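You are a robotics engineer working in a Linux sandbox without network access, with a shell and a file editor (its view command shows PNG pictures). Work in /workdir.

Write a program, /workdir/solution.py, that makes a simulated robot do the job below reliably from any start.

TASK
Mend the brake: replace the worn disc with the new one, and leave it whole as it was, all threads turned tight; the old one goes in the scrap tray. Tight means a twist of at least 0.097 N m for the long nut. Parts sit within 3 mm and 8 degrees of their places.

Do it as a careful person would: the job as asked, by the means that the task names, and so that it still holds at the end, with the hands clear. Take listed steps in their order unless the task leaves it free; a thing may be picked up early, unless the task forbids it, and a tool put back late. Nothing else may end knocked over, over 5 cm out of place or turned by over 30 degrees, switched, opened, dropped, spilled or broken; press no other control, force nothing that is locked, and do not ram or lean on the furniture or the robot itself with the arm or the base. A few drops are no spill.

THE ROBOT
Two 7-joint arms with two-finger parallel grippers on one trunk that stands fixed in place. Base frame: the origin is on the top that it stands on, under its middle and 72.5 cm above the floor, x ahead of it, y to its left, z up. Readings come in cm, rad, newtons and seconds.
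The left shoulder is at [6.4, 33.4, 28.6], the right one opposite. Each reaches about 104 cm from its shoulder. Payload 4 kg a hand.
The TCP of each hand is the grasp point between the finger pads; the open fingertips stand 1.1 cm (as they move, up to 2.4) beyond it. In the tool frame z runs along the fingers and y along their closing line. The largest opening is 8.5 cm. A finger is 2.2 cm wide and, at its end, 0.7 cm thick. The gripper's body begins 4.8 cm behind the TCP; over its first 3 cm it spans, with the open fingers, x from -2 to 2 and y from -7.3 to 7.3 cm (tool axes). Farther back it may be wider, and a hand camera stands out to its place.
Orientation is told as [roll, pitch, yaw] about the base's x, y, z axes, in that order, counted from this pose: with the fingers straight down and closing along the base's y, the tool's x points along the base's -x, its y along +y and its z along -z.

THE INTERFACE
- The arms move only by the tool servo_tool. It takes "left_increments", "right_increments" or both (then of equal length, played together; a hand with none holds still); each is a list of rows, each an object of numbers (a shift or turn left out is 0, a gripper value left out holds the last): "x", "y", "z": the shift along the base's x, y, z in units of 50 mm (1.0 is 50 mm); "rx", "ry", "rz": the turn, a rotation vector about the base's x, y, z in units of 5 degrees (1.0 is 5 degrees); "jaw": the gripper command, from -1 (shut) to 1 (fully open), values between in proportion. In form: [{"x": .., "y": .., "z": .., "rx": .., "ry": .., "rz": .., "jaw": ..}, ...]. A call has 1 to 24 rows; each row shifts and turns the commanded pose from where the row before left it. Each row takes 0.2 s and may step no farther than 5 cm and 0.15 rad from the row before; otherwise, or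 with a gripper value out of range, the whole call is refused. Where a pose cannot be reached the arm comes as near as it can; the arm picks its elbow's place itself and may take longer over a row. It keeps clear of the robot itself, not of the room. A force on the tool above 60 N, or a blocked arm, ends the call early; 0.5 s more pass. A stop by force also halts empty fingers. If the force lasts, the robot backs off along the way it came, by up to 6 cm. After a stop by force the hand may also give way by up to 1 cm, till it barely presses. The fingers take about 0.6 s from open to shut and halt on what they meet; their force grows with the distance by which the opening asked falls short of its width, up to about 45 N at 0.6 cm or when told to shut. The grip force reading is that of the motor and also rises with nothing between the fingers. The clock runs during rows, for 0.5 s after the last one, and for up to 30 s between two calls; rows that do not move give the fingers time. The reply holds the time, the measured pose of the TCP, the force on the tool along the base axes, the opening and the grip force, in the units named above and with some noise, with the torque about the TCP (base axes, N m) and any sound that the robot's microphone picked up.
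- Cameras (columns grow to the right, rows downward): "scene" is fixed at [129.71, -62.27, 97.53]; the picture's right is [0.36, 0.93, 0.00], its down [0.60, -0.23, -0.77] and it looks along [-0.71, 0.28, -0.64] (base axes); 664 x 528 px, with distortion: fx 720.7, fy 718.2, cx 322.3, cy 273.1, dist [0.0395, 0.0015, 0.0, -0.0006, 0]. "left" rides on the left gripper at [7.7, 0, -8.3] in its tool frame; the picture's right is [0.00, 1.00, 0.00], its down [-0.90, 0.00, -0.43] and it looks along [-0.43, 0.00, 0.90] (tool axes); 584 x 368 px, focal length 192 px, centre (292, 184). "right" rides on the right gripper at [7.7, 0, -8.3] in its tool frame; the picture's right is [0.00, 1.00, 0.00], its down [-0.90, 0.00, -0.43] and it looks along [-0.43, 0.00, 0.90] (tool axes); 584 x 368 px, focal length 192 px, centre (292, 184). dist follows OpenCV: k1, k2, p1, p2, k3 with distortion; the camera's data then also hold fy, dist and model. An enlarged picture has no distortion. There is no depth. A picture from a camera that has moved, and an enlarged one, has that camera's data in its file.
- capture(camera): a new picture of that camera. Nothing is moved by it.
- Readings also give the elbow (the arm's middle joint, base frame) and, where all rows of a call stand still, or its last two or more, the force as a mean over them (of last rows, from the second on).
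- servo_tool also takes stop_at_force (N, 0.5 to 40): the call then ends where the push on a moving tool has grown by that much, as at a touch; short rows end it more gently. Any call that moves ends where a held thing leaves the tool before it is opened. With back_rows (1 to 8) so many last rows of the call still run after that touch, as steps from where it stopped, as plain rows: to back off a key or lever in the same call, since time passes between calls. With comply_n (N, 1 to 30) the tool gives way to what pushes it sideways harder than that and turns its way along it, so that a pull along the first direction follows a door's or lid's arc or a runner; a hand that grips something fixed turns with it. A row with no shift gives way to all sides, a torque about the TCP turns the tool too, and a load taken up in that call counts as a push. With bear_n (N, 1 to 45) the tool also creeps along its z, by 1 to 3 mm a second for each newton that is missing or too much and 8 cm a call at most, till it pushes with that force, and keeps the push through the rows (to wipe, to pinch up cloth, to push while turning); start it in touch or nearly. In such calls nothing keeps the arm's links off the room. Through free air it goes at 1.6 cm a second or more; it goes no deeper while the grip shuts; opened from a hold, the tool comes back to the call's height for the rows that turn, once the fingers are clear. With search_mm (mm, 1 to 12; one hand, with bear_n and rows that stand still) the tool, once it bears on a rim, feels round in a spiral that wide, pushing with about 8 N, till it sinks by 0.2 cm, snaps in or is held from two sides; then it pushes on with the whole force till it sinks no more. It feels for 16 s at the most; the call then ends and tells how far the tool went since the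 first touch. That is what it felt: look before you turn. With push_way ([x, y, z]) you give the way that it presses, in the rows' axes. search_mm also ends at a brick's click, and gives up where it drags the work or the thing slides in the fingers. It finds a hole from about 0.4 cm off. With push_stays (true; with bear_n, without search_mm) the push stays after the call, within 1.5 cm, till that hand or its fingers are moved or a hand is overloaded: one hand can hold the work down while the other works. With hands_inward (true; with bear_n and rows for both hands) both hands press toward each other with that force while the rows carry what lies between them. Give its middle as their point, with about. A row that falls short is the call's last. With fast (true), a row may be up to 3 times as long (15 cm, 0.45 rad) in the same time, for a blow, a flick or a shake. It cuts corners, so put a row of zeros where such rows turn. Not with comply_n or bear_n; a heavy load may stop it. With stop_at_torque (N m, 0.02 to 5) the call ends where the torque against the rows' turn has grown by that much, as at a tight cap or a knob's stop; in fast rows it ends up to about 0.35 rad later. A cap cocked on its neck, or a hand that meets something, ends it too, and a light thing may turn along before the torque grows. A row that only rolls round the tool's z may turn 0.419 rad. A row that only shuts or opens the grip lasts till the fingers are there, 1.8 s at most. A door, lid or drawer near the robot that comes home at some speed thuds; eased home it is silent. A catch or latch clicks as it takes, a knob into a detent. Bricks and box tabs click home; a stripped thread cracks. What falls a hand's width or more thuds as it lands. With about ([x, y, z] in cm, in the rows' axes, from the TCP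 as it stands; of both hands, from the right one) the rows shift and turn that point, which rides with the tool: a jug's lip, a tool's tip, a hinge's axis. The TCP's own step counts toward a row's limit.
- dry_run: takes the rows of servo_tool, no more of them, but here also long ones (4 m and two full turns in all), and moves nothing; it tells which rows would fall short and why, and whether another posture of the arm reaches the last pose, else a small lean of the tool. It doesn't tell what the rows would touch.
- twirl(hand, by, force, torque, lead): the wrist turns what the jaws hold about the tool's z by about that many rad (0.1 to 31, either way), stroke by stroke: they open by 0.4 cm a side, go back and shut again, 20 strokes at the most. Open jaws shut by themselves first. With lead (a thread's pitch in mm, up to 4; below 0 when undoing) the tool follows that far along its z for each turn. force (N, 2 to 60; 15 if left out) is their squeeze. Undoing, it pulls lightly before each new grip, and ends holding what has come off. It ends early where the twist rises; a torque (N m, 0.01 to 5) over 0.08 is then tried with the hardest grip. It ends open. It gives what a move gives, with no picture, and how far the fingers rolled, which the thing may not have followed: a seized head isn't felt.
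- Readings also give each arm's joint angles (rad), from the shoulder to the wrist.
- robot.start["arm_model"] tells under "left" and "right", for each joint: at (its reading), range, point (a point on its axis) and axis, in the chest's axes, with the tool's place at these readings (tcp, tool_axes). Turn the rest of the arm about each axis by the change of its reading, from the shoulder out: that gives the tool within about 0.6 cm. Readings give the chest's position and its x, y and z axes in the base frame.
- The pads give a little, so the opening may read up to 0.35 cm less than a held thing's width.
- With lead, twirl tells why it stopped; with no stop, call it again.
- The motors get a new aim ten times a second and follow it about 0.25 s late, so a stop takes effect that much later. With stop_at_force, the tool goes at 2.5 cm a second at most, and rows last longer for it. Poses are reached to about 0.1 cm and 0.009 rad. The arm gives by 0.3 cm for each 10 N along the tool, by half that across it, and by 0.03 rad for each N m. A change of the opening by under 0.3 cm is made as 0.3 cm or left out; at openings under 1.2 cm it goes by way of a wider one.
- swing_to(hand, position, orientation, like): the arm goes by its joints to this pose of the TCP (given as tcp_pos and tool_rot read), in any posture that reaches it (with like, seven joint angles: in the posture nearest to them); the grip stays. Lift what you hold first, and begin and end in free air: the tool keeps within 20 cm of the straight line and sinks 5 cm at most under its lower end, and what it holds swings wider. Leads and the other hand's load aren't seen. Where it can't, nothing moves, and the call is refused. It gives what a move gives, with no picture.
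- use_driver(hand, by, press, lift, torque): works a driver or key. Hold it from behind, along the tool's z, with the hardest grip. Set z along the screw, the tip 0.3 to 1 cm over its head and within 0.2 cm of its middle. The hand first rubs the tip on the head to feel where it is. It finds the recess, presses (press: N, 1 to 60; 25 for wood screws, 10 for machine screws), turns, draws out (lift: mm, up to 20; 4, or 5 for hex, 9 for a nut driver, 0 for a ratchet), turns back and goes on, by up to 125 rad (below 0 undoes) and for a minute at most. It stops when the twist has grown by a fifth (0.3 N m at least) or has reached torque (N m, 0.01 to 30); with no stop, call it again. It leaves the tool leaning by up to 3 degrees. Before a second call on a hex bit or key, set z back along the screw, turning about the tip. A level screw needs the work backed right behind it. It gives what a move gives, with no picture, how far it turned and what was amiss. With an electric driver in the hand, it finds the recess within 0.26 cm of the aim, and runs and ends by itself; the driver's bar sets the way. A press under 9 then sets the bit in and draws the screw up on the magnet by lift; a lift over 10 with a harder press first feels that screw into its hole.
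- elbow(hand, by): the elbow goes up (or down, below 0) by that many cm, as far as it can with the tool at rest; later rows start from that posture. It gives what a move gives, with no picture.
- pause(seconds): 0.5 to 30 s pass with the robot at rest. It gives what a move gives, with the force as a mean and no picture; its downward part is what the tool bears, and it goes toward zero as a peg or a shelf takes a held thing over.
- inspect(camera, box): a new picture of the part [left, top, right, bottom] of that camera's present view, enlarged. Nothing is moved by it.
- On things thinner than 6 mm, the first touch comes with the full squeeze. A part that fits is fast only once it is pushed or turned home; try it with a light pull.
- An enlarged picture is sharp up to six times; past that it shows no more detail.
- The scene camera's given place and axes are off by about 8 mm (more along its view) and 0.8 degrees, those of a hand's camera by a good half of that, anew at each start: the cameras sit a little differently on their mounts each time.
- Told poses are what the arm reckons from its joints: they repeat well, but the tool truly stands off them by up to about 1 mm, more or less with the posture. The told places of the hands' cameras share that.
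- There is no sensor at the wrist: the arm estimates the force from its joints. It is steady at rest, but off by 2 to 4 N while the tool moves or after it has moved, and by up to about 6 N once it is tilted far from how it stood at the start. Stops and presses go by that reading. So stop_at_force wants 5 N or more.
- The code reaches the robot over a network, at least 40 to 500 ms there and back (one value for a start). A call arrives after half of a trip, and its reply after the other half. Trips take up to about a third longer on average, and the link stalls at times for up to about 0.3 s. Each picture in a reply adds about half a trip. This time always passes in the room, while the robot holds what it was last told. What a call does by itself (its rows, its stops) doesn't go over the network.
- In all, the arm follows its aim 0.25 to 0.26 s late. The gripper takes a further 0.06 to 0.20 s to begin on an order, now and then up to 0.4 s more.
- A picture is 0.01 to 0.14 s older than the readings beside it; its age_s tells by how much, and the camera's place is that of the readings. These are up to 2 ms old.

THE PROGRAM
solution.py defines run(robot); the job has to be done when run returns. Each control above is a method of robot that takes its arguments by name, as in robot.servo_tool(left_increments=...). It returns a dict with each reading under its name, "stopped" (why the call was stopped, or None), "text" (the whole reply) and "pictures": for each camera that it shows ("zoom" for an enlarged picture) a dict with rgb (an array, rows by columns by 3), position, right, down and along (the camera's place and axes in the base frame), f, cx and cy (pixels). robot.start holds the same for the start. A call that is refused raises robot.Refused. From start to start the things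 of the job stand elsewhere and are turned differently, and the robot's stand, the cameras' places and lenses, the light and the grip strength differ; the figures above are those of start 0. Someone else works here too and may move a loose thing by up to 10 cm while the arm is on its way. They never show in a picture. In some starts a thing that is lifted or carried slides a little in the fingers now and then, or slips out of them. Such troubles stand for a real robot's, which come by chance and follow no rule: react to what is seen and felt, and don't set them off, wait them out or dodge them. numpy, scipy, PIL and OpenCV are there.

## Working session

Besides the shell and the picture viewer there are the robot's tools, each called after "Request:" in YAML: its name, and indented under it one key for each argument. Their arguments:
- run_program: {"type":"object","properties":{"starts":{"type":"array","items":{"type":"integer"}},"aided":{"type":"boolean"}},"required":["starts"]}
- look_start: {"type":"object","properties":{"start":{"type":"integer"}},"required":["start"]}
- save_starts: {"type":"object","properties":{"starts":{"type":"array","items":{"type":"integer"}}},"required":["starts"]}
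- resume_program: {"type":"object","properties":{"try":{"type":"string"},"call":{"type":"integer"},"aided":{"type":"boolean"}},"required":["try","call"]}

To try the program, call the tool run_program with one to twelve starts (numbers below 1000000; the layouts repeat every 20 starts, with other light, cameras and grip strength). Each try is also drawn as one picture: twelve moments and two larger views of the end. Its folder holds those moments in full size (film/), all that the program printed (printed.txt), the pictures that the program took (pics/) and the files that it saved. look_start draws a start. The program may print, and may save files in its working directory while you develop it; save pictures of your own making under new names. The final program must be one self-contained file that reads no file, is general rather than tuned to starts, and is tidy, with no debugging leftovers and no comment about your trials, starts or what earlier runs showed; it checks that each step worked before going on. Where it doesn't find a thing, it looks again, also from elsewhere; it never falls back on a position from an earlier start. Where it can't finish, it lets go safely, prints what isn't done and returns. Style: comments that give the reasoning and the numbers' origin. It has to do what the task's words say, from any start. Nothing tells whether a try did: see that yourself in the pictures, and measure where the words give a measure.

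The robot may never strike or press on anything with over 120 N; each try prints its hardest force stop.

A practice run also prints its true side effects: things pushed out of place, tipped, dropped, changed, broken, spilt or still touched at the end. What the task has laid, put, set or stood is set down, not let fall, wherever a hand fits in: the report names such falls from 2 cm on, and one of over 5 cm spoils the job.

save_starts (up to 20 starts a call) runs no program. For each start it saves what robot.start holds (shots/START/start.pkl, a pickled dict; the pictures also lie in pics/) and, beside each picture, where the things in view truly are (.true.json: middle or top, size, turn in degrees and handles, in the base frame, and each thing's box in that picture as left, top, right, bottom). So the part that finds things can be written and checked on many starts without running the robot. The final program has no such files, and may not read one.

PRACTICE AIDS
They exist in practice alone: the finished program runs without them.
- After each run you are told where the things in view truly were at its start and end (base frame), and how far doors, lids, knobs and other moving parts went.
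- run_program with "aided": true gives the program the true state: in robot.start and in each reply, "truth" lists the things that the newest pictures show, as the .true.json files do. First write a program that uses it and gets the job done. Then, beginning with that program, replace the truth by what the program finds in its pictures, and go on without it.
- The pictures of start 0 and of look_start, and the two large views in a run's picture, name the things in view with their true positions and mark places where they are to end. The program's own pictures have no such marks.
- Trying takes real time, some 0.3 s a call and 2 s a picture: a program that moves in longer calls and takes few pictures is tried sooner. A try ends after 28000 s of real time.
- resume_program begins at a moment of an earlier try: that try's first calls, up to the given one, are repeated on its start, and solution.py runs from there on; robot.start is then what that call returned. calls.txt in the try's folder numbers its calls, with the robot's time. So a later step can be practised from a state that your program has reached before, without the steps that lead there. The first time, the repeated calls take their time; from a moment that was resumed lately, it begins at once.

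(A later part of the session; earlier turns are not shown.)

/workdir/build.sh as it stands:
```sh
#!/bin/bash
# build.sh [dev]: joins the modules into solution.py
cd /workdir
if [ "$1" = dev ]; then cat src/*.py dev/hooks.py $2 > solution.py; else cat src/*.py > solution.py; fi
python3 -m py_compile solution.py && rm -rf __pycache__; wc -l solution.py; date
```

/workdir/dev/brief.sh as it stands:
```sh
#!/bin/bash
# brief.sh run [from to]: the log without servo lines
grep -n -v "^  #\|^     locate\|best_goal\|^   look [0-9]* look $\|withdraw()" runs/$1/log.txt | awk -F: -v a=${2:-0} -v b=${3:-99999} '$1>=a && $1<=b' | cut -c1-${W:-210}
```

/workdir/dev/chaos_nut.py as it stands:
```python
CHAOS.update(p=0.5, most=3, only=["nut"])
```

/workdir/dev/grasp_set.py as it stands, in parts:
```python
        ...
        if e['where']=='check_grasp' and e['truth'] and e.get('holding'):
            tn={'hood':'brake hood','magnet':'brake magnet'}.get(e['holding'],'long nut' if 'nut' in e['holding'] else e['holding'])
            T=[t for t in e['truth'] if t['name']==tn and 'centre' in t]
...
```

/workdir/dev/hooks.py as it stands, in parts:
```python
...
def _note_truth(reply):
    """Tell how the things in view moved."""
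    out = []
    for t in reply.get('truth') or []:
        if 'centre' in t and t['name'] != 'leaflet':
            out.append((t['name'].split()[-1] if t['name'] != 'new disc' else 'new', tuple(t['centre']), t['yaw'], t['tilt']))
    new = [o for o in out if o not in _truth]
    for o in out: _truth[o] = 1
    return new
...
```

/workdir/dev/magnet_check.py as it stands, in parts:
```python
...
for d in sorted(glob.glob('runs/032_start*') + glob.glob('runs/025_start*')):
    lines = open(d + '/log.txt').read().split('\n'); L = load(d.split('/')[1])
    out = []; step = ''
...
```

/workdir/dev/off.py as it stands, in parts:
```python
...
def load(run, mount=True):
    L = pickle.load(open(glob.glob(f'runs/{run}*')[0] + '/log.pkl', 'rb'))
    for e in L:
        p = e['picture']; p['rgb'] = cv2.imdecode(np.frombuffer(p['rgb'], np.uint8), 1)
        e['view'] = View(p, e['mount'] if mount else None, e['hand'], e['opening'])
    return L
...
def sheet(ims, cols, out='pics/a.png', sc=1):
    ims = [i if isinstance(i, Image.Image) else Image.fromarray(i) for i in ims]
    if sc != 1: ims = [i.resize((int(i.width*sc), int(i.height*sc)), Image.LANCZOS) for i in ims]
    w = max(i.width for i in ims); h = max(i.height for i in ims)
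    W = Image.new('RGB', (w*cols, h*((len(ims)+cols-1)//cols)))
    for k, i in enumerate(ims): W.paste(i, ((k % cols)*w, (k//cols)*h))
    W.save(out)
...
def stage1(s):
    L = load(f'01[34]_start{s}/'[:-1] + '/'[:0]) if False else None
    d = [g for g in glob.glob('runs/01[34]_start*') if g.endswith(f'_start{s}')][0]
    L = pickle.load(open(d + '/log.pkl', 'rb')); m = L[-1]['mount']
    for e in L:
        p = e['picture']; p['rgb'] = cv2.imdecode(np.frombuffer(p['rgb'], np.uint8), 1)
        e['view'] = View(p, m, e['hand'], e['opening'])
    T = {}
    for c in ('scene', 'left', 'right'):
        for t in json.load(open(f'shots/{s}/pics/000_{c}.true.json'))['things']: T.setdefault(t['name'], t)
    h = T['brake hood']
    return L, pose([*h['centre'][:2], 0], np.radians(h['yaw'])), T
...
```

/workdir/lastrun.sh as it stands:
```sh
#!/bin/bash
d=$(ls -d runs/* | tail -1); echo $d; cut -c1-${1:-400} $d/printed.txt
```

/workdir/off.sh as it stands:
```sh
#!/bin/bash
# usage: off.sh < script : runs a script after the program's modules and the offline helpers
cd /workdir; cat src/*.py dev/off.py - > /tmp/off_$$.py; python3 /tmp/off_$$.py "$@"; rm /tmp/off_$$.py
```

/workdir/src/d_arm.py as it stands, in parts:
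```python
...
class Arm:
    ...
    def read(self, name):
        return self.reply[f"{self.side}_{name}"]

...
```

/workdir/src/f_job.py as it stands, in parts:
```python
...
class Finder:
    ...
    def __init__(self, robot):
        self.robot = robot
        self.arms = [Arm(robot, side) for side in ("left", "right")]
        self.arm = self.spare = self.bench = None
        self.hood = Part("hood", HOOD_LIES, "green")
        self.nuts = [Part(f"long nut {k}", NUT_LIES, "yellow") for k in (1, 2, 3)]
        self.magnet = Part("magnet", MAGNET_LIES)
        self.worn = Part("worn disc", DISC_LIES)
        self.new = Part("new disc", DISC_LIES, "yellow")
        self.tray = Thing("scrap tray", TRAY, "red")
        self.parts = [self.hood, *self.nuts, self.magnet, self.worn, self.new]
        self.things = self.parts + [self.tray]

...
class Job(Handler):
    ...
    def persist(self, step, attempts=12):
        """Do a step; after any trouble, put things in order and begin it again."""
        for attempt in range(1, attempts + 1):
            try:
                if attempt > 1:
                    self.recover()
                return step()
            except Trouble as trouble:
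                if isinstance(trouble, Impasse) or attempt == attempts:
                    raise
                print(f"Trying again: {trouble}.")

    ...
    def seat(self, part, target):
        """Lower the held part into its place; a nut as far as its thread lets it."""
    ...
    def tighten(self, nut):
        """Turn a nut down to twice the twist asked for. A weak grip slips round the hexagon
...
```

```bash
cd /workdir && cat > dev/verdict.py <<'E'
# verdict.py PREFIX: the true state at the end of aided tries, from their logs
import sys, glob, pickle, re, numpy as np
def wrap(a, p): return (a + p / 2) % p - p / 2
for d in sorted(glob.glob(f'runs/{sys.argv[1]}_start*')):
    try: L = pickle.load(open(d + '/log.pkl', 'rb'))
    except Exception as e: print(d, e); continue
    log = open(d + '/log.txt').read(); printed = open(d + '/printed.txt').read().strip()
    first, last, nuts, nuts0 = {}, {}, [], []
    for e in L:
        T = [t for t in e['truth'] or [] if 'centre' in t]
        for t in T: first.setdefault(t['name'], t); last[t['name']] = t
        n = [t for t in T if t['name'] == 'long nut']
        if len(n) == 3: nuts = n; nuts0 = nuts0 or n
    out = []
    if last:
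        ax = np.array(first['brake hood']['centre'][:2])
        for name, per, z in (('new disc', 60, 11.6), ('brake magnet', 360, 13.3), ('brake hood', 360, 14.0)):
            if name not in last: out.append(name + ' unseen'); continue
            t, t0 = last[name], first.get('worn disc' if name == 'new disc' else name)
            off = np.array(t['centre']) - [*t0['centre'][:2], z]
            turn = wrap(t['yaw'] - t0['yaw'], per)
            bad = np.linalg.norm(off) > 0.25 or abs(turn) > 6 or t['tilt'] > 2
            out.append(f"{name.split()[-1]} {np.linalg.norm(off):.1f}/{turn:.0f}" + (' BAD' if bad else ''))
        out.append('nuts ' + ' '.join(f"{min(np.linalg.norm(np.array(t['centre']) - u['centre']) for u in nuts0):.1f}" for t in nuts))
        w = last.get('worn disc'); tr = last.get('scrap tray')
        if w and tr: out.append(f"worn {np.linalg.norm((np.array(w['centre']) - tr['centre'])[:2]):.1f} z{w['centre'][2]}")
    out.append(f"tight {len(re.findall('twirl<tighten.*torque asked', log))}+{len(re.findall('twirl<tighten.*slip, at', log))} search {log.count('search_mm')} rock {len(re.findall('press<seat.* n16', log))} changed {log.count('CHANGED')}")
    print(d[5:], ' | '.join(out), '\n      ' + printed.replace('\n', ' ').replace('Trying again: ', '')[:400] if printed else '')
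E
python3 dev/verdict.py 025; python3 dev/verdict.py 032 | cut -c1-100; ./build.sh dev
```

```text
025_start100 disc 0.0/1 | magnet 0.1/-1 | hood 0.0/-1 | nuts 0.0 0.0 0.0 | worn 0.1 z1.5 | tight 3+0 search 0 rock 0 changed 0 
025_start101 disc 0.0/0 | magnet 0.0/0 | hood 0.0/1 | nuts 0.0 0.0 0.0 | worn 2.3 z1.5 | tight 3+0 search 0 rock 0 changed 3 
025_start102 disc 0.0/2 | magnet 0.0/1 | hood 0.0/0 | nuts 0.0 0.0 0.0 | worn 0.0 z1.5 | tight 3+1 search 0 rock 0 changed 1 
      the long nut 1 does not turn tight.
025_start103 disc 0.0/0 | magnet 0.0/1 | hood 0.0/17 BAD | nuts 0.1 0.1 0.1 | worn 0.1 z1.5 | tight 3+1 search 0 rock 0 changed 2 
      the hood slipped out of the fingers. the long nut 1 slipped out of the fingers. the long nut 1 slipped out of the fingers. the long nut 1 slipped out of the fingers. the long nut 1 does not turn tight. the long nut 2 is not where it was.
025_start106 disc 0.0/2 | magnet 0.1/0 | hood 0.0/0 | nuts 0.0 0.1 0.1 | worn 0.0 z1.5 | tight 3+0 search 0 rock 0 changed 0 
      the long nut 3 is not where it was.
025_start107 disc 0.0/0 | magnet 0.1/-1 | hood 0.0/-1 | nuts 0.0 0.0 0.0 | worn 0.1 z1.5 | tight 3+0 search 0 rock 0 changed 2 
025_start108 disc 0.0/2 | magnet 0.1/0 | hood 0.0/0 | nuts 0.1 0.1 0.1 | worn 0.0 z1.5 | tight 3+1 search 0 rock 0 changed 2 
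      the long nut 1 does not turn tight. the long nut 3 is not where it was.
025_start109 disc 0.1/-1 | magnet 0.0/1 | hood 0.0/1 | nuts 0.1 0.1 0.1 | worn 0.0 z1.5 | tight 3+0 search 0 rock 0 changed 0 
      the long nut 3 is not where it was.
025_start111 disc 0.0/3 | magnet 1.7/-120 BAD | hood 0.0/1 | nuts 0.1 0.1 0.1 | worn 0.0 z1.5 | tight 3+0 search 0 rock 0 changed 4 
      the long nut 2 slipped out of the fingers. the long nut 3 slipped out of the fingers. the magnet slipped out of the fingers.
025_start114 disc 0.0/2 | magnet 0.0/1 | hood 0.0/1 | nuts 0.0 0.0 0.0 | worn 0.1 z1.5 | tight 3+0 search 0 rock 0 changed 0 
025_start115 disc 0.0/-4 | magnet 0.1/0 | hood 0.0/1 | nuts 16.7 16.3 17.0 | worn 0.0 z1.5 | tight 3+0 search 0 rock 0 changed 0 
025_start117 disc 0.0/0 | magnet 0.0/-1 | hood 0.0/0 | nuts 0.0 0.0 0.0 | worn 0.1 z1.5 | tight 3+0 search 1 rock 0 changed 1 
032_start1000 tight 3+0 search 0 rock 0 changed 0 
032_start1001 tight 3+0 search 0 rock 0 changed 3 
032_start1002 tight 3+0 search 0 rock 0 changed 0 
      the magnet slipped out of the fingers.
032_start1003 tight 3+0 search 2 rock 0 changed 1 
032_start1004 tight 3+0 search 0 rock 0 changed 0 
032_start1005 tight 3+0 search 1 rock 0 changed 1 
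      the new disc slipped out of the fingers.
032_start1006 tight 3+0 search 0 rock 0 changed 1 
032_start1007 tight 3+0 search 0 rock 0 changed 2 
032_start1008 tight 3+0 search 0 rock 0 changed 0 
      the long nut 3 is not where it was.
032_start1011 tight 3+0 search 0 rock 0 changed 2 
      the long nut 2 slipped out of the fingers.
032_start1015 tight 3+0 search 1 rock 0 changed 1 
032_start1017 tight 3+0 search 1 rock 0 changed 1 
2269 solution.py
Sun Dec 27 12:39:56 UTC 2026
```

Request:
run_program:
  starts: [209,210,211,212,213,214,215,216,217,218,219,231]
  aided: true

```text
start 209: the program ran to its end; ended at 1490 s after 235 calls; force stops 0; side effects: none; picture: runs/033_start209/film.png
truly, at the start (base frame, cm): new disc middle [24.0, -14.0, 1.1], turned -177.0 degrees; brake hood middle [55.0, -18.0, 14.0], turned 0.0 degrees; scrap tray top [83.0, -20.4, 0.4], turned 38.0 degrees; leaflet middle [38.8, 16.0, 13.3], turned 11.0 degrees
truly, at the end (base frame, cm): brake hood middle [55.0, -18.0, 14.0], turned 0.0 degrees; worn disc middle [82.9, -20.4, 1.5], turned -25.0 degrees; scrap tray top [83.0, -20.4, 0.4], turned 38.0 degrees; leaflet middle [38.8, 16.0, 13.3], turned 11.0 degrees

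start 210: the program ran to its end; ended at 1483 s after 238 calls; force stops 0; side effects: none; picture: runs/033_start210/film.png
truly, at the start (base frame, cm): new disc middle [35.1, -12.0, 1.1], turned 48.0 degrees; brake hood middle [55.0, -18.0, 14.0], turned 0.0 degrees; scrap tray top [83.8, -12.0, 0.4], turned 2.0 degrees; leaflet middle [36.4, 9.7, 13.3], turned 5.0 degrees
truly, at the end (base frame, cm): new disc middle [55.0, -18.0, 11.6], turned -2.0 degrees; brake hood middle [55.0, -18.0, 14.0], turned 5.0 degrees; worn disc middle [81.6, -12.2, 1.5], turned -30.0 degrees; scrap tray top [83.8, -12.0, 0.4], turned 2.0 degrees; leaflet middle [36.4, 9.7, 13.3], turned 5.0 degrees
Trying again: the hood slipped out of the fingers.

start 211: the program ran to its end; ended at 1503 s after 228 calls; force stops 0; side effects: none; picture: runs/033_start211/film.png
truly, at the start (base frame, cm): new disc middle [23.2, -33.9, 1.1], turned -131.0 degrees; brake hood middle [13.0, -15.0, 14.0], turned 90.0 degrees; scrap tray top [16.6, 12.6, 0.4], turned 96.0 degrees
truly, at the end (base frame, cm): new disc middle [13.0, -15.0, 11.6], turned -148.0 degrees; brake hood middle [13.0, -15.0, 14.0], turned 91.0 degrees; worn disc middle [16.7, 12.7, 1.5], turned 62.0 degrees; scrap tray top [16.6, 12.6, 0.4], turned 96.0 degrees

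start 212: the program ran to its end; ended at 1547 s after 229 calls; force stops 0; side effects: none; picture: runs/033_start212/film.png
truly, at the start (base frame, cm): new disc middle [24.1, -27.0, 1.1], turned -45.0 degrees; brake hood middle [45.0, -18.0, 14.0], turned 0.0 degrees; scrap tray top [74.5, -12.0, 0.4], turned -7.0 degrees; leaflet middle [33.7, 13.0, 13.3], turned -16.0 degrees
truly, at the end (base frame, cm): new disc middle [45.0, -18.0, 11.6], turned 1.0 degrees; brake hood middle [45.0, -18.0, 14.0], turned 3.0 degrees; worn disc middle [74.6, -11.9, 1.5], turned -7.0 degrees; scrap tray top [74.6, -12.0, 0.4], turned -7.0 degrees; leaflet middle [33.7, 13.0, 13.3], turned -16.0 degrees

start 213: the program ran to its end; ended at 1484 s after 234 calls; force stops 0; side effects: none; picture: runs/033_start213/film.png
truly, at the start (base frame, cm): new disc middle [30.6, -28.1, 1.1], turned -124.0 degrees; brake hood middle [55.0, -18.0, 14.0], turned 0.0 degrees; scrap tray top [79.1, -23.8, 0.4], turned 7.0 degrees; leaflet middle [47.9, 15.7, 13.3], turned -16.0 degrees
truly, at the end (base frame, cm): new disc middle [55.0, -18.0, 11.6], turned -64.0 degrees; brake hood middle [55.0, -18.0, 14.0], turned 0.0 degrees; worn disc middle [76.8, -24.1, 1.5], turned -23.0 degrees; scrap tray top [79.1, -23.8, 0.4], turned 7.0 degrees; leaflet middle [47.9, 15.7, 13.3], turned -16.0 degrees; scrap tray middle [79.1, -23.8, 1.8], turned 7.0 degrees

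start 214: the program ran to its end; ended at 1484 s after 233 calls; force stops 0; side effects: none; picture: runs/033_start214/film.png
truly, at the start (base frame, cm): new disc middle [20.1, -22.4, 1.1], turned 164.0 degrees; brake hood middle [45.0, -18.0, 14.0], turned 0.0 degrees; scrap tray top [65.4, -25.8, 0.4], turned -18.0 degrees; leaflet middle [29.7, 4.6, 13.3], turned -4.0 degrees
truly, at the end (base frame, cm): new disc middle [45.0, -18.0, 11.6], turned 123.0 degrees; brake hood middle [45.0, -18.0, 14.0], turned 0.0 degrees; worn disc middle [65.4, -25.8, 1.5], turned -18.0 degrees; scrap tray top [65.4, -25.8, 0.4], turned -18.0 degrees; leaflet middle [29.7, 4.6, 13.3], turned -4.0 degrees; scrap tray middle [65.4, -25.8, 1.8], turned -18.0 degrees

start 215: the program ran to its end; ended at 1586 s after 285 calls; force stops 0; side effects: none; picture: runs/033_start215/film.png
truly, at the start (base frame, cm): new disc middle [25.9, -40.4, 1.1], turned -98.0 degrees; brake hood middle [18.0, -15.0, 14.0], turned 90.0 degrees; scrap tray top [19.3, 16.4, 0.4], turned 113.0 degrees
truly, at the end (base frame, cm): new disc middle [18.0, -15.0, 11.6], turned -149.0 degrees; brake magnet middle [17.0, -15.1, 13.3], turned 90.0 degrees; long nut middle [13.0, -15.0, 14.3], turned -112.0 degrees; long nut middle [20.5, -19.3, 14.3], turned -111.0 degrees; long nut middle [20.5, -10.7, 14.3], turned -114.0 degrees; brake hood middle [18.0, -15.0, 14.0], turned 91.0 degrees; worn disc middle [19.3, 16.4, 1.5], turned 128.0 degrees; scrap tray top [19.3, 16.4, 0.4], turned 113.0 degrees; leaflet middle [-14.0, -27.9, 13.3], turned 99.0 degrees
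Trying again: the long nut 1 slipped out of the fingers.
Trying again: the magnet slipped out of the fingers.
Trying again: the new disc slipped out of the fingers.
Trying again: the new disc slipped out of the fingers.

start 216: the program ran to its end; ended at 1479 s after 235 calls; force stops 0; side effects: none; picture: runs/033_start216/film.png
truly, at the start (base frame, cm): new disc middle [37.9, -24.7, 1.1], turned 171.0 degrees; brake hood middle [55.0, -18.0, 14.0], turned 0.0 degrees; scrap tray top [77.0, -20.9, 0.4], turned 9.0 degrees; leaflet middle [55.0, 10.0, 13.3], turned 19.0 degrees
truly, at the end (base frame, cm): new disc middle [55.0, -18.0, 11.6], turned -180.0 degrees; brake hood middle [55.0, -18.0, 14.0], turned 1.0 degrees; worn disc middle [77.1, -20.9, 1.5], turned -19.0 degrees; scrap tray top [77.0, -20.9, 0.4], turned 9.0 degrees; leaflet middle [55.0, 10.0, 13.3], turned 19.0 degrees; scrap tray middle [77.0, -20.9, 1.8], turned 9.0 degrees

start 217: the program ran to its end; ended at 1505 s after 240 calls; force stops 0; side effects: none; picture: runs/033_start217/film.png
truly, at the start (base frame, cm): new disc middle [27.0, -11.0, 1.1], turned 166.0 degrees; brake hood middle [18.0, 5.0, 14.0], turned 90.0 degrees; scrap tray top [22.0, 24.3, 0.4], turned 91.0 degrees
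truly, at the end (base frame, cm): new disc middle [18.0, 5.0, 11.6], turned -149.0 degrees; brake hood middle [18.0, 5.0, 14.0], turned 87.0 degrees; worn disc middle [21.9, 24.4, 1.5], turned 103.0 degrees; scrap tray top [22.0, 24.3, 0.4], turned 91.0 degrees; scrap tray middle [22.0, 24.3, 1.8], turned 91.0 degrees
Trying again: the long nut 2 is not where it was.

start 218: the program ran to its end; ended at 1496 s after 240 calls; force stops 0; side effects: none; picture: runs/033_start218/film.png
truly, at the start (base frame, cm): new disc middle [34.7, -20.5, 1.1], turned 36.0 degrees; brake hood middle [55.0, -18.0, 14.0], turned 0.0 degrees; scrap tray top [84.7, -15.7, 0.4], turned 36.0 degrees; leaflet middle [48.2, 7.2, 13.3], turned 8.0 degrees
truly, at the end (base frame, cm): new disc middle [55.0, -18.0, 11.6], turned 59.0 degrees; brake hood middle [55.0, -18.0, 14.0], turned 1.0 degrees; worn disc middle [83.0, -17.0, 1.5], turned -25.0 degrees; scrap tray top [84.7, -15.7, 0.4], turned 36.0 degrees; leaflet middle [48.2, 7.2, 13.3], turned 8.0 degrees

start 219: the program ran to its end; ended at 1600 s after 253 calls; force stops 0; side effects: none; picture: runs/033_start219/film.png
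truly, at the start (base frame, cm): new disc middle [22.9, -21.8, 1.1], turned 56.0 degrees; brake hood middle [45.0, -18.0, 14.0], turned 0.0 degrees; scrap tray top [77.0, -11.6, 0.4], turned -6.0 degrees; leaflet middle [35.3, 7.6, 13.3], turned 19.0 degrees
truly, at the end (base frame, cm): new disc middle [45.0, -18.0, 11.6], turned 0.0 degrees; brake hood middle [45.0, -18.0, 14.0], turned 0.0 degrees; worn disc middle [77.0, -11.5, 1.5], turned -5.0 degrees; scrap tray top [77.0, -11.6, 0.4], turned -6.0 degrees; leaflet middle [35.3, 7.6, 13.3], turned 19.0 degrees
Trying again: the magnet is not where it was.

start 231: the program ran to its end; ended at 1496 s after 244 calls; force stops 0; side effects: none; picture: runs/033_start231/film.png
truly, at the start (base frame, cm): new disc middle [23.2, -34.0, 1.1], turned -131.0 degrees; brake hood middle [13.0, -15.0, 14.0], turned 90.0 degrees; scrap tray top [16.6, 12.6, 0.4], turned 96.0 degrees
truly, at the end (base frame, cm): new disc middle [13.0, -15.0, 11.6], turned -90.0 degrees; brake magnet middle [12.0, -15.0, 13.3], turned 91.0 degrees; long nut middle [8.0, -15.0, 14.3], turned 69.0 degrees; long nut middle [15.5, -19.3, 14.3], turned 64.0 degrees; long nut middle [15.5, -10.7, 14.3], turned -113.0 degrees; brake hood middle [13.0, -15.0, 14.0], turned 100.0 degrees; worn disc middle [16.7, 12.6, 1.5], turned 65.0 degrees; scrap tray top [16.6, 12.6, 0.4], turned 96.0 degrees
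Trying again: the hood slipped out of the fingers.
```

```bash
cd /workdir; python3 dev/verdict.py 033; cat runs/033_start231/printed.txt; W=220 dev/brief.sh 033_start231 | grep -B8 -A12 "STATE recover"
```

```text
033_start209 disc 0.0/-1 | magnet 0.0/1 | hood 0.0/0 | nuts 0.0 0.0 0.0 | worn 0.1 z1.5 | tight 3+0 search 0 rock 0 changed 0 
033_start210 disc 0.0/-2 | magnet 0.1/0 | hood 0.0/5 | nuts 0.0 0.0 0.0 | worn 2.2 z1.5 | tight 3+0 search 0 rock 0 changed 1 
      the hood slipped out of the fingers.
033_start211 disc 0.0/2 | magnet 0.0/1 | hood 0.0/1 | nuts 16.7 17.9 16.4 | worn 0.1 z1.5 | tight 3+0 search 1 rock 0 changed 2 
033_start212 disc 0.0/1 | magnet 0.1/0 | hood 0.0/3 | nuts 0.0 0.0 0.0 | worn 0.1 z1.5 | tight 3+0 search 1 rock 0 changed 1 
033_start213 disc 0.0/-4 | magnet 0.1/0 | hood 0.0/0 | nuts 0.0 0.0 0.0 | worn 2.3 z1.5 | tight 3+0 search 1 rock 0 changed 4 
033_start214 disc 0.0/3 | magnet 0.0/1 | hood 0.0/0 | nuts 0.0 0.0 0.0 | worn 0.0 z1.5 | tight 3+0 search 0 rock 0 changed 1 
033_start215 disc 0.0/1 | magnet 0.1/0 | hood 0.0/1 | nuts 0.1 0.1 0.1 | worn 0.0 z1.5 | tight 3+0 search 1 rock 0 changed 1 
      the long nut 1 slipped out of the fingers. the magnet slipped out of the fingers. the new disc slipped out of the fingers. the new disc slipped out of the fingers.
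033_start216 disc 0.0/0 | magnet 0.1/0 | hood 0.0/1 | nuts 18.7 19.5 17.8 | worn 0.1 z1.5 | tight 3+0 search 1 rock 0 changed 1 
033_start217 disc 0.0/1 | magnet 0.0/0 | hood 0.0/-3 | nuts 0.1 0.1 0.1 | worn 0.1 z1.5 | tight 3+0 search 0 rock 0 changed 1 
      the long nut 2 is not where it was.
033_start218 disc 0.0/-1 | magnet 0.0/0 | hood 0.0/1 | nuts 0.0 0.0 0.0 | worn 2.1 z1.5 | tight 3+0 search 0 rock 0 changed 0 
033_start219 disc 0.0/0 | magnet 0.1/0 | hood 0.0/0 | nuts 0.1 0.1 0.1 | worn 0.1 z1.5 | tight 3+0 search 0 rock 0 changed 0 
      the magnet is not where it was.
033_start231 disc 0.0/0 | magnet 0.0/1 | hood 0.0/10 BAD | nuts 0.1 0.1 0.1 | worn 0.1 z1.5 | tight 3+0 search 0 rock 0 changed 0 
      the hood slipped out of the fingers.
Trying again: the hood slipped out of the fingers.
354:STEP 12 fit the hood
355:STATE step 214
356: take_off(hood) -> None 
357: best_hold(hood) -> ([27.18,-1.91,0.0]@[14.8,0.0,0.0],.,[0.0,0.0,9.4]@[105.0,0.0,0.0]) 
364: pick(hood) -> True 
366:   look 55 check_grasp [('hood', (27.1, -1.9, 5.8), 105.0, 0)]
367: check_grasp hood 0.92/0.95 fit [-0.05,-0.03,-9.3]@[-105.0,-0.2,-0.2] was [0.0,-0.0,-9.31]@[-105.0,-0.2,-0.1] 
370: TROUBLE in put_on the hood slipped out of the fingers
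371:STATE recover 222
375:   look 56 look [('hood', (29.9, -2.0, 4.3), 117.0, 0)]
378: identify(hood) -> True [29.9 -1.7  4.3] [29.95,-2.05,0.0]@[14.0,0.0,0.0] mounted False
379: hunt(hood) -> None [29.95,-2.05,0.0]@[14.0,0.0,0.0]
380: recover() -> None 
381: take_off(hood) -> None 
382: best_hold(hood) -> ([29.95,-2.05,0.0]@[14.0,0.0,0.0],.,[0.0,0.0,9.4]@[105.0,0.0,0.0]) 
389: pick(hood) -> True 
391:   look 59 check_grasp [('hood', (30.0, -2.1, 5.8), 117.0, 0)]
392: check_grasp hood 0.94/0.95 fit [-0.14,-0.03,-9.49]@[-104.9,-0.2,-0.2] was [-0.12,-0.0,-9.43]@[-104.9,-0.3,-0.2] 
395:   look 60 check_grasp [('hood', (13.1, -14.9, 23.4), 100.0, 0)]
396: check_grasp hood 0.88/0.91 fit [-0.11,-0.01,-9.55]@[-104.9,-0.1,-0.1] was [-0.12,0.0,-9.43]@[-104.9,-0.3,-0.2] 
405:   look 61 look [('hood', (13.0, -15.0, 14.0), 100.0, 0)]
```

```bash
cd /workdir && ./off.sh <<'E'
ims=[]
for r,k in (('033_start231',None),('033_start210',None),('033_start216',None)):
    L = load(r)
    ims += [L[i]['view'].rgb for i in (2,3,6,7)]
sheet(ims, 3)
E
```

```text
(no output)
```

View /workdir/pics/a.png

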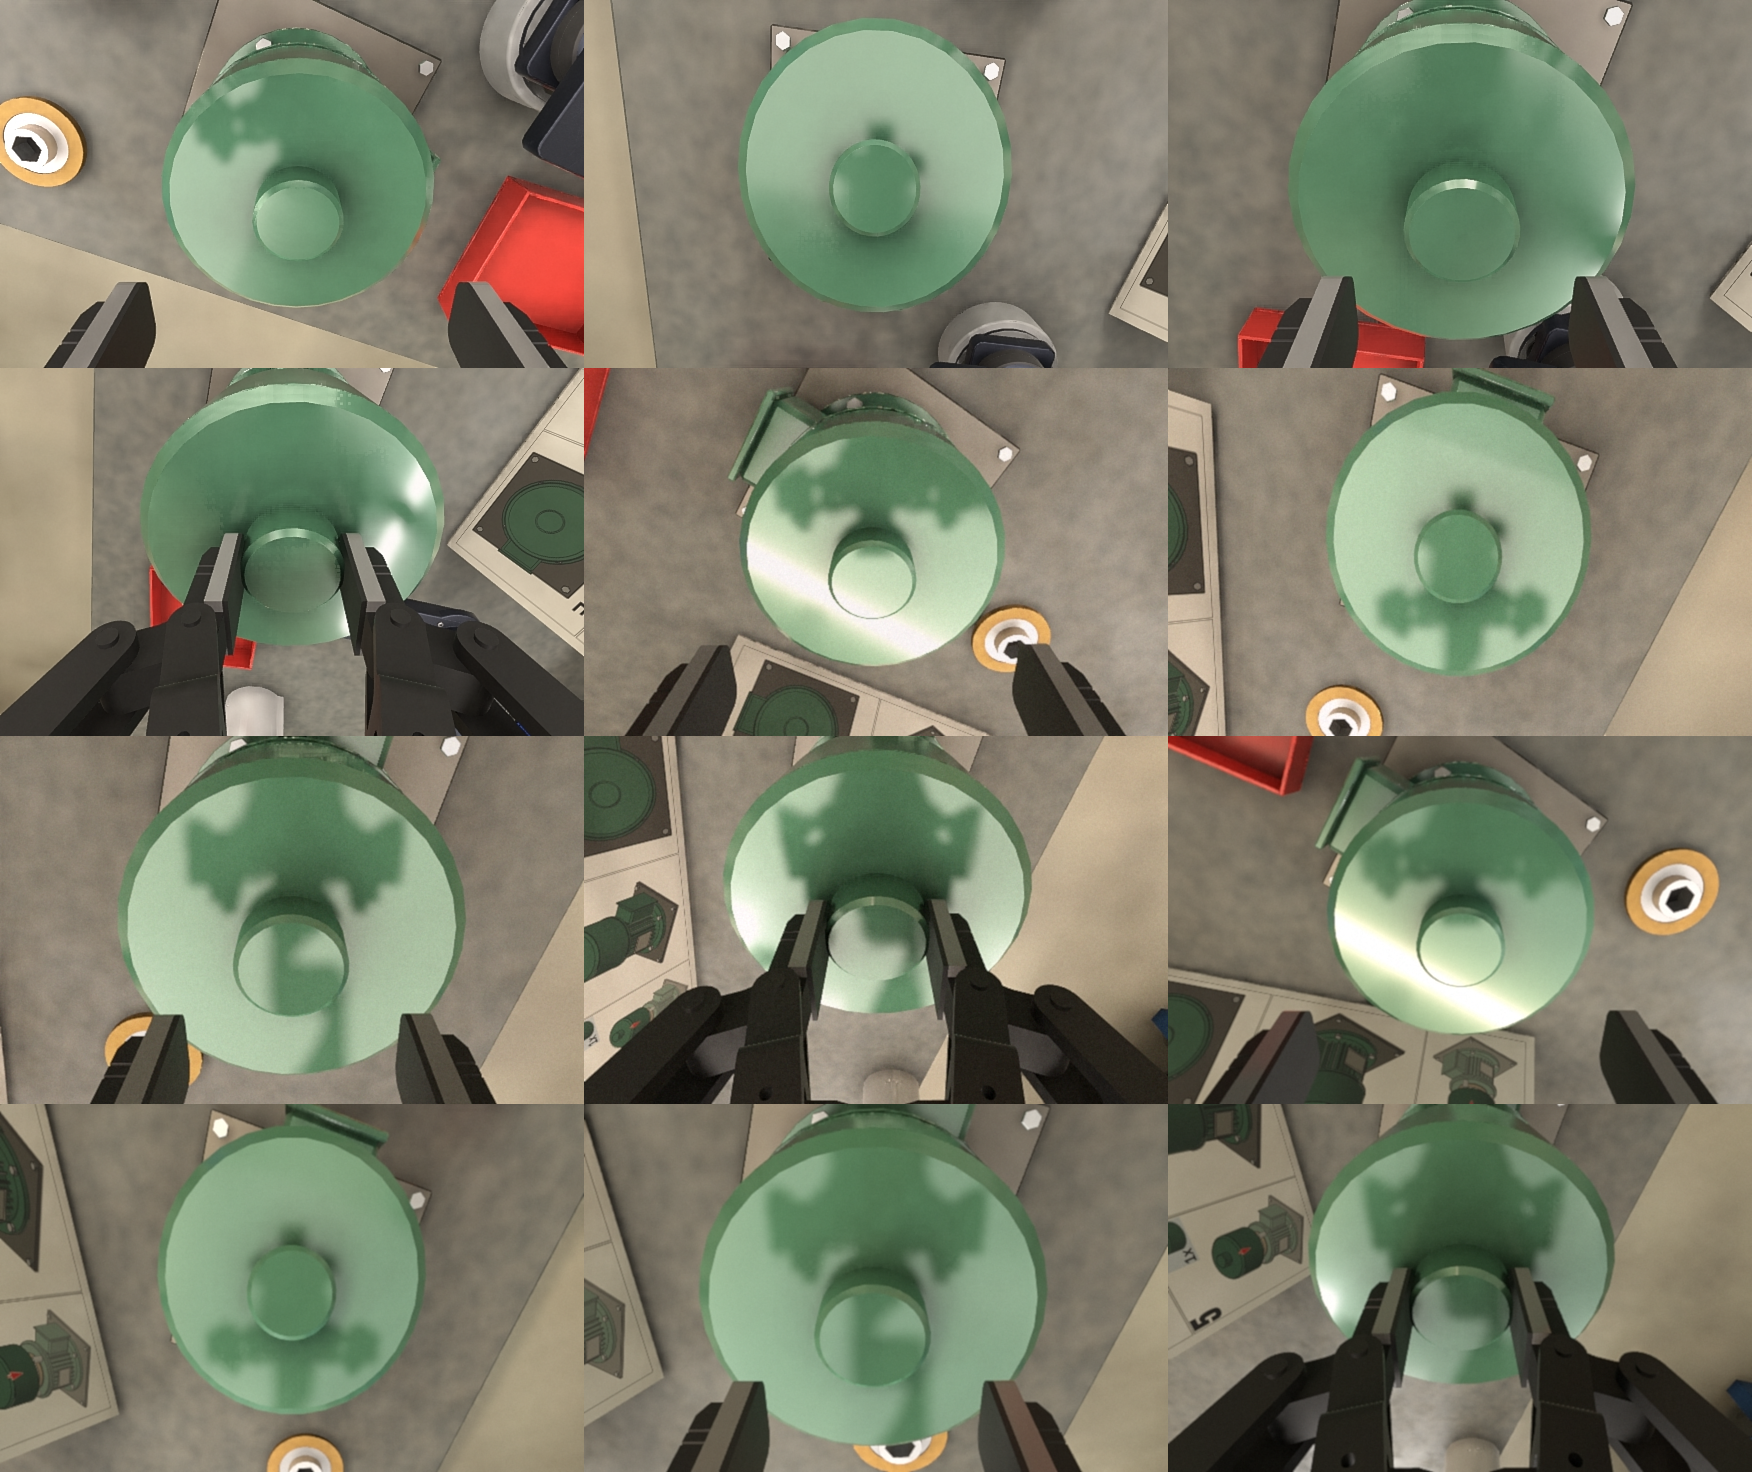

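```bash
cd /workdir && mkdir -p old/src_033 && cp src/*.py old/src_033/ && ./build.sh dev dev/chaos_nut.py
```

```text
2270 solution.py
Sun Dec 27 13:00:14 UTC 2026
```

Request:
run_program:
  starts: [220,221,222,223,224,225,226,227,228,251,235,237]
  aided: true

```text
start 220: the program ran to its end; ended at 1498 s after 250 calls; force stops 0; side effects: none; picture: runs/034_start220/film.png
truly, at the start (base frame, cm): new disc middle [20.6, -31.5, 1.1], turned -94.0 degrees; brake hood middle [35.0, -18.0, 14.0], turned 0.0 degrees; scrap tray top [65.0, -18.7, 0.4], turned -8.0 degrees; leaflet middle [38.6, 8.5, 13.3], turned 10.0 degrees
truly, at the end (base frame, cm): new disc middle [35.0, -18.0, 11.6], turned -123.0 degrees; brake hood middle [35.0, -18.0, 14.0], turned 0.0 degrees; worn disc middle [65.0, -18.7, 1.5], turned -7.0 degrees; scrap tray top [65.0, -18.7, 0.4], turned -8.0 degrees; leaflet middle [38.6, 8.5, 13.3], turned 10.0 degrees
Trying again: the long nut 2 slipped out of the fingers.

start 221: the program ran to its end; ended at 1676 s after 330 calls; force stops 0; side effects: none; picture: runs/034_start221/film.png
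truly, at the start (base frame, cm): new disc middle [31.2, -17.4, 1.1], turned 9.0 degrees; brake hood middle [55.0, -18.0, 14.0], turned 0.0 degrees; scrap tray top [85.7, -13.1, 0.4], turned -14.0 degrees; leaflet middle [48.1, 11.7, 13.3], turned -14.0 degrees
truly, at the end (base frame, cm): new disc middle [55.0, -18.0, 11.6], turned 0.0 degrees; brake hood middle [55.0, -18.0, 14.0], turned 0.0 degrees; worn disc middle [83.5, -12.5, 1.5], turned -14.0 degrees; scrap tray top [85.7, -13.1, 0.4], turned -14.0 degrees; leaflet middle [48.1, 11.7, 13.3], turned -14.0 degrees
Trying again: the long nut 1 slipped out of the fingers.
Trying again: the long nut 3 slipped out of the fingers.
Trying again: the long nut 3 slipped out of the fingers.
Trying again: the long nut 3 is not where it was.
Trying again: the hood is not where it was.

start 222: the program ran to its end; ended at 1579 s after 296 calls; force stops 0; side effects: none; picture: runs/034_start222/film.png
truly, at the start (base frame, cm): new disc middle [29.6, -9.5, 1.1], turned 143.0 degrees; brake hood middle [45.0, -18.0, 14.0], turned 0.0 degrees; scrap tray top [73.1, -24.3, 0.4], turned -11.0 degrees; leaflet middle [34.3, 11.9, 13.3], turned 12.0 degrees
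truly, at the end (base frame, cm): new disc middle [45.0, -18.0, 11.6], turned 121.0 degrees; brake hood middle [45.0, -18.0, 14.0], turned 1.0 degrees; worn disc middle [73.4, -24.3, 1.5], turned -11.0 degrees; scrap tray top [73.4, -24.3, 0.4], turned -12.0 degrees; leaflet middle [34.3, 11.9, 13.3], turned 12.0 degrees
Trying again: the long nut 1 slipped out of the fingers.
Trying again: the long nut 3 slipped out of the fingers.
Trying again: the long nut 3 slipped out of the fingers.

start 223: the program ran to its end; ended at 1502 s after 253 calls; force stops 0; side effects: none; picture: runs/034_start223/film.png
truly, at the start (base frame, cm): new disc middle [25.8, -24.3, 1.1], turned -57.0 degrees; brake hood middle [45.0, -18.0, 14.0], turned 0.0 degrees; scrap tray top [63.5, -13.6, 0.4], turned 4.0 degrees; leaflet middle [27.9, 12.9, 13.3], turned 0.0 degrees
truly, at the end (base frame, cm): new disc middle [45.0, -18.0, 11.6], turned -58.0 degrees; brake hood middle [45.0, -18.0, 14.0], turned 0.0 degrees; worn disc middle [63.4, -13.6, 1.5], turned -11.0 degrees; scrap tray top [63.5, -13.6, 0.4], turned 4.0 degrees; scrap tray middle [63.5, -13.6, 1.8], turned 4.0 degrees; leaflet middle [27.9, 12.9, 13.3], turned 0.0 degrees
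Trying again: the new disc slipped out of the fingers.

start 224: the program ran to its end; ended at 1658 s after 313 calls; force stops 0; side effects: none; picture: runs/034_start224/film.png
truly, at the start (base frame, cm): new disc middle [17.6, -21.5, 1.1], turned 166.0 degrees; brake hood middle [45.0, -18.0, 14.0], turned 0.0 degrees; scrap tray top [78.0, -17.5, 0.4], turned -18.0 degrees; leaflet middle [32.4, 10.2, 13.3], turned 17.0 degrees
truly, at the end (base frame, cm): new disc middle [45.0, -18.0, 11.6], turned 120.0 degrees; brake hood middle [45.0, -18.0, 14.0], turned 0.0 degrees; worn disc middle [75.9, -16.7, 1.5], turned -18.0 degrees; scrap tray top [78.0, -17.5, 0.4], turned -18.0 degrees; leaflet middle [32.4, 10.2, 13.3], turned 17.0 degrees
Trying again: the long nut 2 slipped out of the fingers.
Trying again: the long nut 2 slipped out of the fingers.

start 225: the program ran to its end; ended at 1737 s after 378 calls; force stops 0; side effects: none; picture: runs/034_start225/film.png
truly, at the start (base frame, cm): new disc middle [34.4, -28.5, 1.1], turned 52.0 degrees; brake hood middle [55.0, -18.0, 14.0], turned 0.0 degrees; scrap tray top [88.9, -16.1, 0.4], turned 7.0 degrees; leaflet middle [60.1, 17.5, 13.3], turned 12.0 degrees
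truly, at the end (base frame, cm): new disc middle [55.0, -18.0, 11.6], turned -178.0 degrees; brake hood middle [55.0, -18.0, 14.0], turned 5.0 degrees; worn disc middle [86.7, -16.3, 1.5], turned -21.0 degrees; scrap tray top [88.9, -16.0, 0.4], turned 7.0 degrees; leaflet middle [60.1, 17.5, 13.3], turned 12.0 degrees
Trying again: the long nut 2 slipped out of the fingers.
Trying again: the long nut 3 slipped out of the fingers.
Trying again: the long nut 1 slipped out of the fingers.
Trying again: the long nut 1 slipped out of the fingers.
Trying again: the hood slipped out of the fingers.

start 226: the program ran to its end; ended at 1331 s after 305 calls; force stops 0; side effects: bk nut1 on the floor; picture: runs/034_start226/film.png
truly, at the start (base frame, cm): new disc middle [15.7, -22.7, 1.1], turned 153.0 degrees; brake hood middle [35.0, -18.0, 14.0], turned 0.0 degrees; scrap tray top [62.7, -23.3, 0.4], turned 4.0 degrees; leaflet middle [35.4, 8.7, 13.3], turned 18.0 degrees; scrap tray middle [62.7, -23.3, 1.8], turned 4.0 degrees
truly, at the end (base frame, cm): new disc middle [35.0, -18.0, 11.6], turned 64.0 degrees; brake magnet middle [35.0, -17.0, 13.3], turned -1.0 degrees; long nut middle [35.0, -13.0, 14.3], turned 159.0 degrees; long nut middle [49.2, -21.2, 1.0], turned 0.0 degrees; brake hood middle [53.1, -7.1, 4.3], turned 0.0 degrees; worn disc middle [62.8, -23.2, 1.5], turned -10.0 degrees; scrap tray top [62.7, -23.3, 0.4], turned 4.0 degrees; leaflet middle [35.4, 8.7, 13.3], turned 18.0 degrees
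Trying again: the long nut 3 slipped out of the fingers.
Trying again: the long nut 2 slipped out of the fingers.
Stopped: the long nut 2 is not to be seen. Not done: fit the long nut 2; fit the long nut 3; fit the hood

start 227: the program ran to its end; ended at 1733 s after 369 calls; force stops 0; side effects: none; picture: runs/034_start227/film.png
truly, at the start (base frame, cm): new disc middle [32.5, -32.4, 1.1], turned -42.0 degrees; brake hood middle [35.0, -18.0, 14.0], turned 0.0 degrees; scrap tray top [67.4, -28.3, 0.4], turned 4.0 degrees; leaflet middle [30.7, 5.5, 13.3], turned -11.0 degrees
truly, at the end (base frame, cm): new disc middle [35.0, -18.0, 11.6], turned 1.0 degrees; brake hood middle [35.0, -18.0, 14.0], turned 0.0 degrees; worn disc middle [67.5, -28.2, 1.5], turned -56.0 degrees; scrap tray top [67.5, -28.3, 0.4], turned 4.0 degrees; leaflet middle [30.7, 5.5, 13.3], turned -11.0 degrees
Trying again: the long nut 3 slipped out of the fingers.
Trying again: the long nut 3 slipped out of the fingers.
Trying again: the long nut 3 slipped out of the fingers.
Trying again: the long nut 3 slipped out of the fingers.

start 228: the program ran to its end; ended at 1767 s after 376 calls; force stops 0; side effects: none; picture: runs/034_start228/film.png
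truly, at the start (base frame, cm): new disc middle [22.0, -29.5, 1.1], turned 73.0 degrees; brake hood middle [45.0, -18.0, 14.0], turned 0.0 degrees; scrap tray top [72.0, -16.4, 0.4], turned 12.0 degrees; leaflet middle [41.6, 4.8, 13.3], turned -3.0 degrees
truly, at the end (base frame, cm): new disc middle [45.0, -18.0, 11.6], turned 60.0 degrees; brake hood middle [45.0, -18.0, 14.0], turned 0.0 degrees; worn disc middle [72.1, -16.5, 1.5], turned -2.0 degrees; scrap tray top [72.0, -16.4, 0.4], turned 12.0 degrees; leaflet middle [41.6, 4.8, 13.3], turned -3.0 degrees
Trying again: the long nut 1 slipped out of the fingers.
Trying again: the long nut 1 slipped out of the fingers.
Trying again: the long nut 1 slipped out of the fingers.

start 251: the program ran to its end; ended at 1683 s after 329 calls; force stops 0; side effects: none; picture: runs/034_start251/film.png
truly, at the start (base frame, cm): new disc middle [23.2, -34.0, 1.1], turned -131.0 degrees; brake hood middle [13.0, -15.0, 14.0], turned 90.0 degrees; scrap tray top [16.6, 12.6, 0.4], turned 96.0 degrees
truly, at the end (base frame, cm): new disc middle [13.0, -15.0, 11.6], turned -148.0 degrees; brake magnet middle [12.0, -15.0, 13.3], turned 91.0 degrees; long nut middle [8.0, -15.0, 14.3], turned 70.0 degrees; long nut middle [15.5, -19.3, 14.3], turned 68.0 degrees; long nut middle [15.5, -10.7, 14.3], turned 69.0 degrees; brake hood middle [13.0, -15.0, 14.0], turned 90.0 degrees; worn disc middle [16.8, 12.8, 1.5], turned 65.0 degrees; scrap tray top [16.6, 12.6, 0.4], turned 96.0 degrees
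Trying again: the long nut 1 slipped out of the fingers.
Trying again: the long nut 1 slipped out of the fingers.
Trying again: the long nut 1 slipped out of the fingers.

start 235: the program ran to its end; ended at 1911 s after 426 calls; force stops 0; side effects: none; picture: runs/034_start235/film.png
truly, at the start (base frame, cm): new disc middle [25.9, -40.4, 1.1], turned -98.0 degrees; brake hood middle [18.0, -15.0, 14.0], turned 90.0 degrees; scrap tray top [19.3, 16.4, 0.4], turned 113.0 degrees
truly, at the end (base frame, cm): new disc middle [18.0, -15.0, 11.6], turned -149.0 degrees; brake magnet middle [17.0, -15.1, 13.3], turned 90.0 degrees; long nut middle [13.0, -15.0, 14.3], turned -169.0 degrees; long nut middle [20.5, -19.3, 14.3], turned -109.0 degrees; long nut middle [20.5, -10.7, 14.3], turned -111.0 degrees; brake hood middle [18.0, -15.0, 14.0], turned 91.0 degrees; worn disc middle [19.1, 16.4, 1.5], turned 129.0 degrees; scrap tray top [19.3, 16.4, 0.4], turned 113.0 degrees
Trying again: the long nut 2 slipped out of the fingers.
Trying again: the long nut 2 slipped out of the fingers.
Trying again: the long nut 2 slipped out of the fingers.

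start 237: the program ran to its end; ended at 1947 s after 382 calls; force stops 0; side effects: none; picture: runs/034_start237/film.png
truly, at the start (base frame, cm): new disc middle [27.0, -11.0, 1.1], turned 166.0 degrees; brake hood middle [18.0, 5.0, 14.0], turned 90.0 degrees; scrap tray top [22.0, 24.3, 0.4], turned 91.0 degrees; scrap tray middle [22.0, 24.3, 1.8], turned 91.0 degrees
truly, at the end (base frame, cm): new disc middle [18.0, 5.0, 11.6], turned -152.0 degrees; brake hood middle [18.0, 5.0, 14.0], turned 90.0 degrees; worn disc middle [22.0, 24.2, 1.5], turned 104.0 degrees; scrap tray top [22.0, 24.3, 0.4], turned 91.0 degrees; scrap tray middle [22.0, 24.3, 1.8], turned 91.0 degrees
Trying again: the long nut 1 slipped out of the fingers.
Trying again: the long nut 2 slipped out of the fingers.
Trying again: the magnet is not where it was.
Trying again: the long nut 1 slipped out of the fingers.
Trying again: the hand can't get there: out of reach.
Trying again: the hand can't get there: out of reach.
Trying again: the hand can't get there: out of reach.
Trying again: the hand can't get there: out of reach.
Trying again: the hand can't get there: out of reach.
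```

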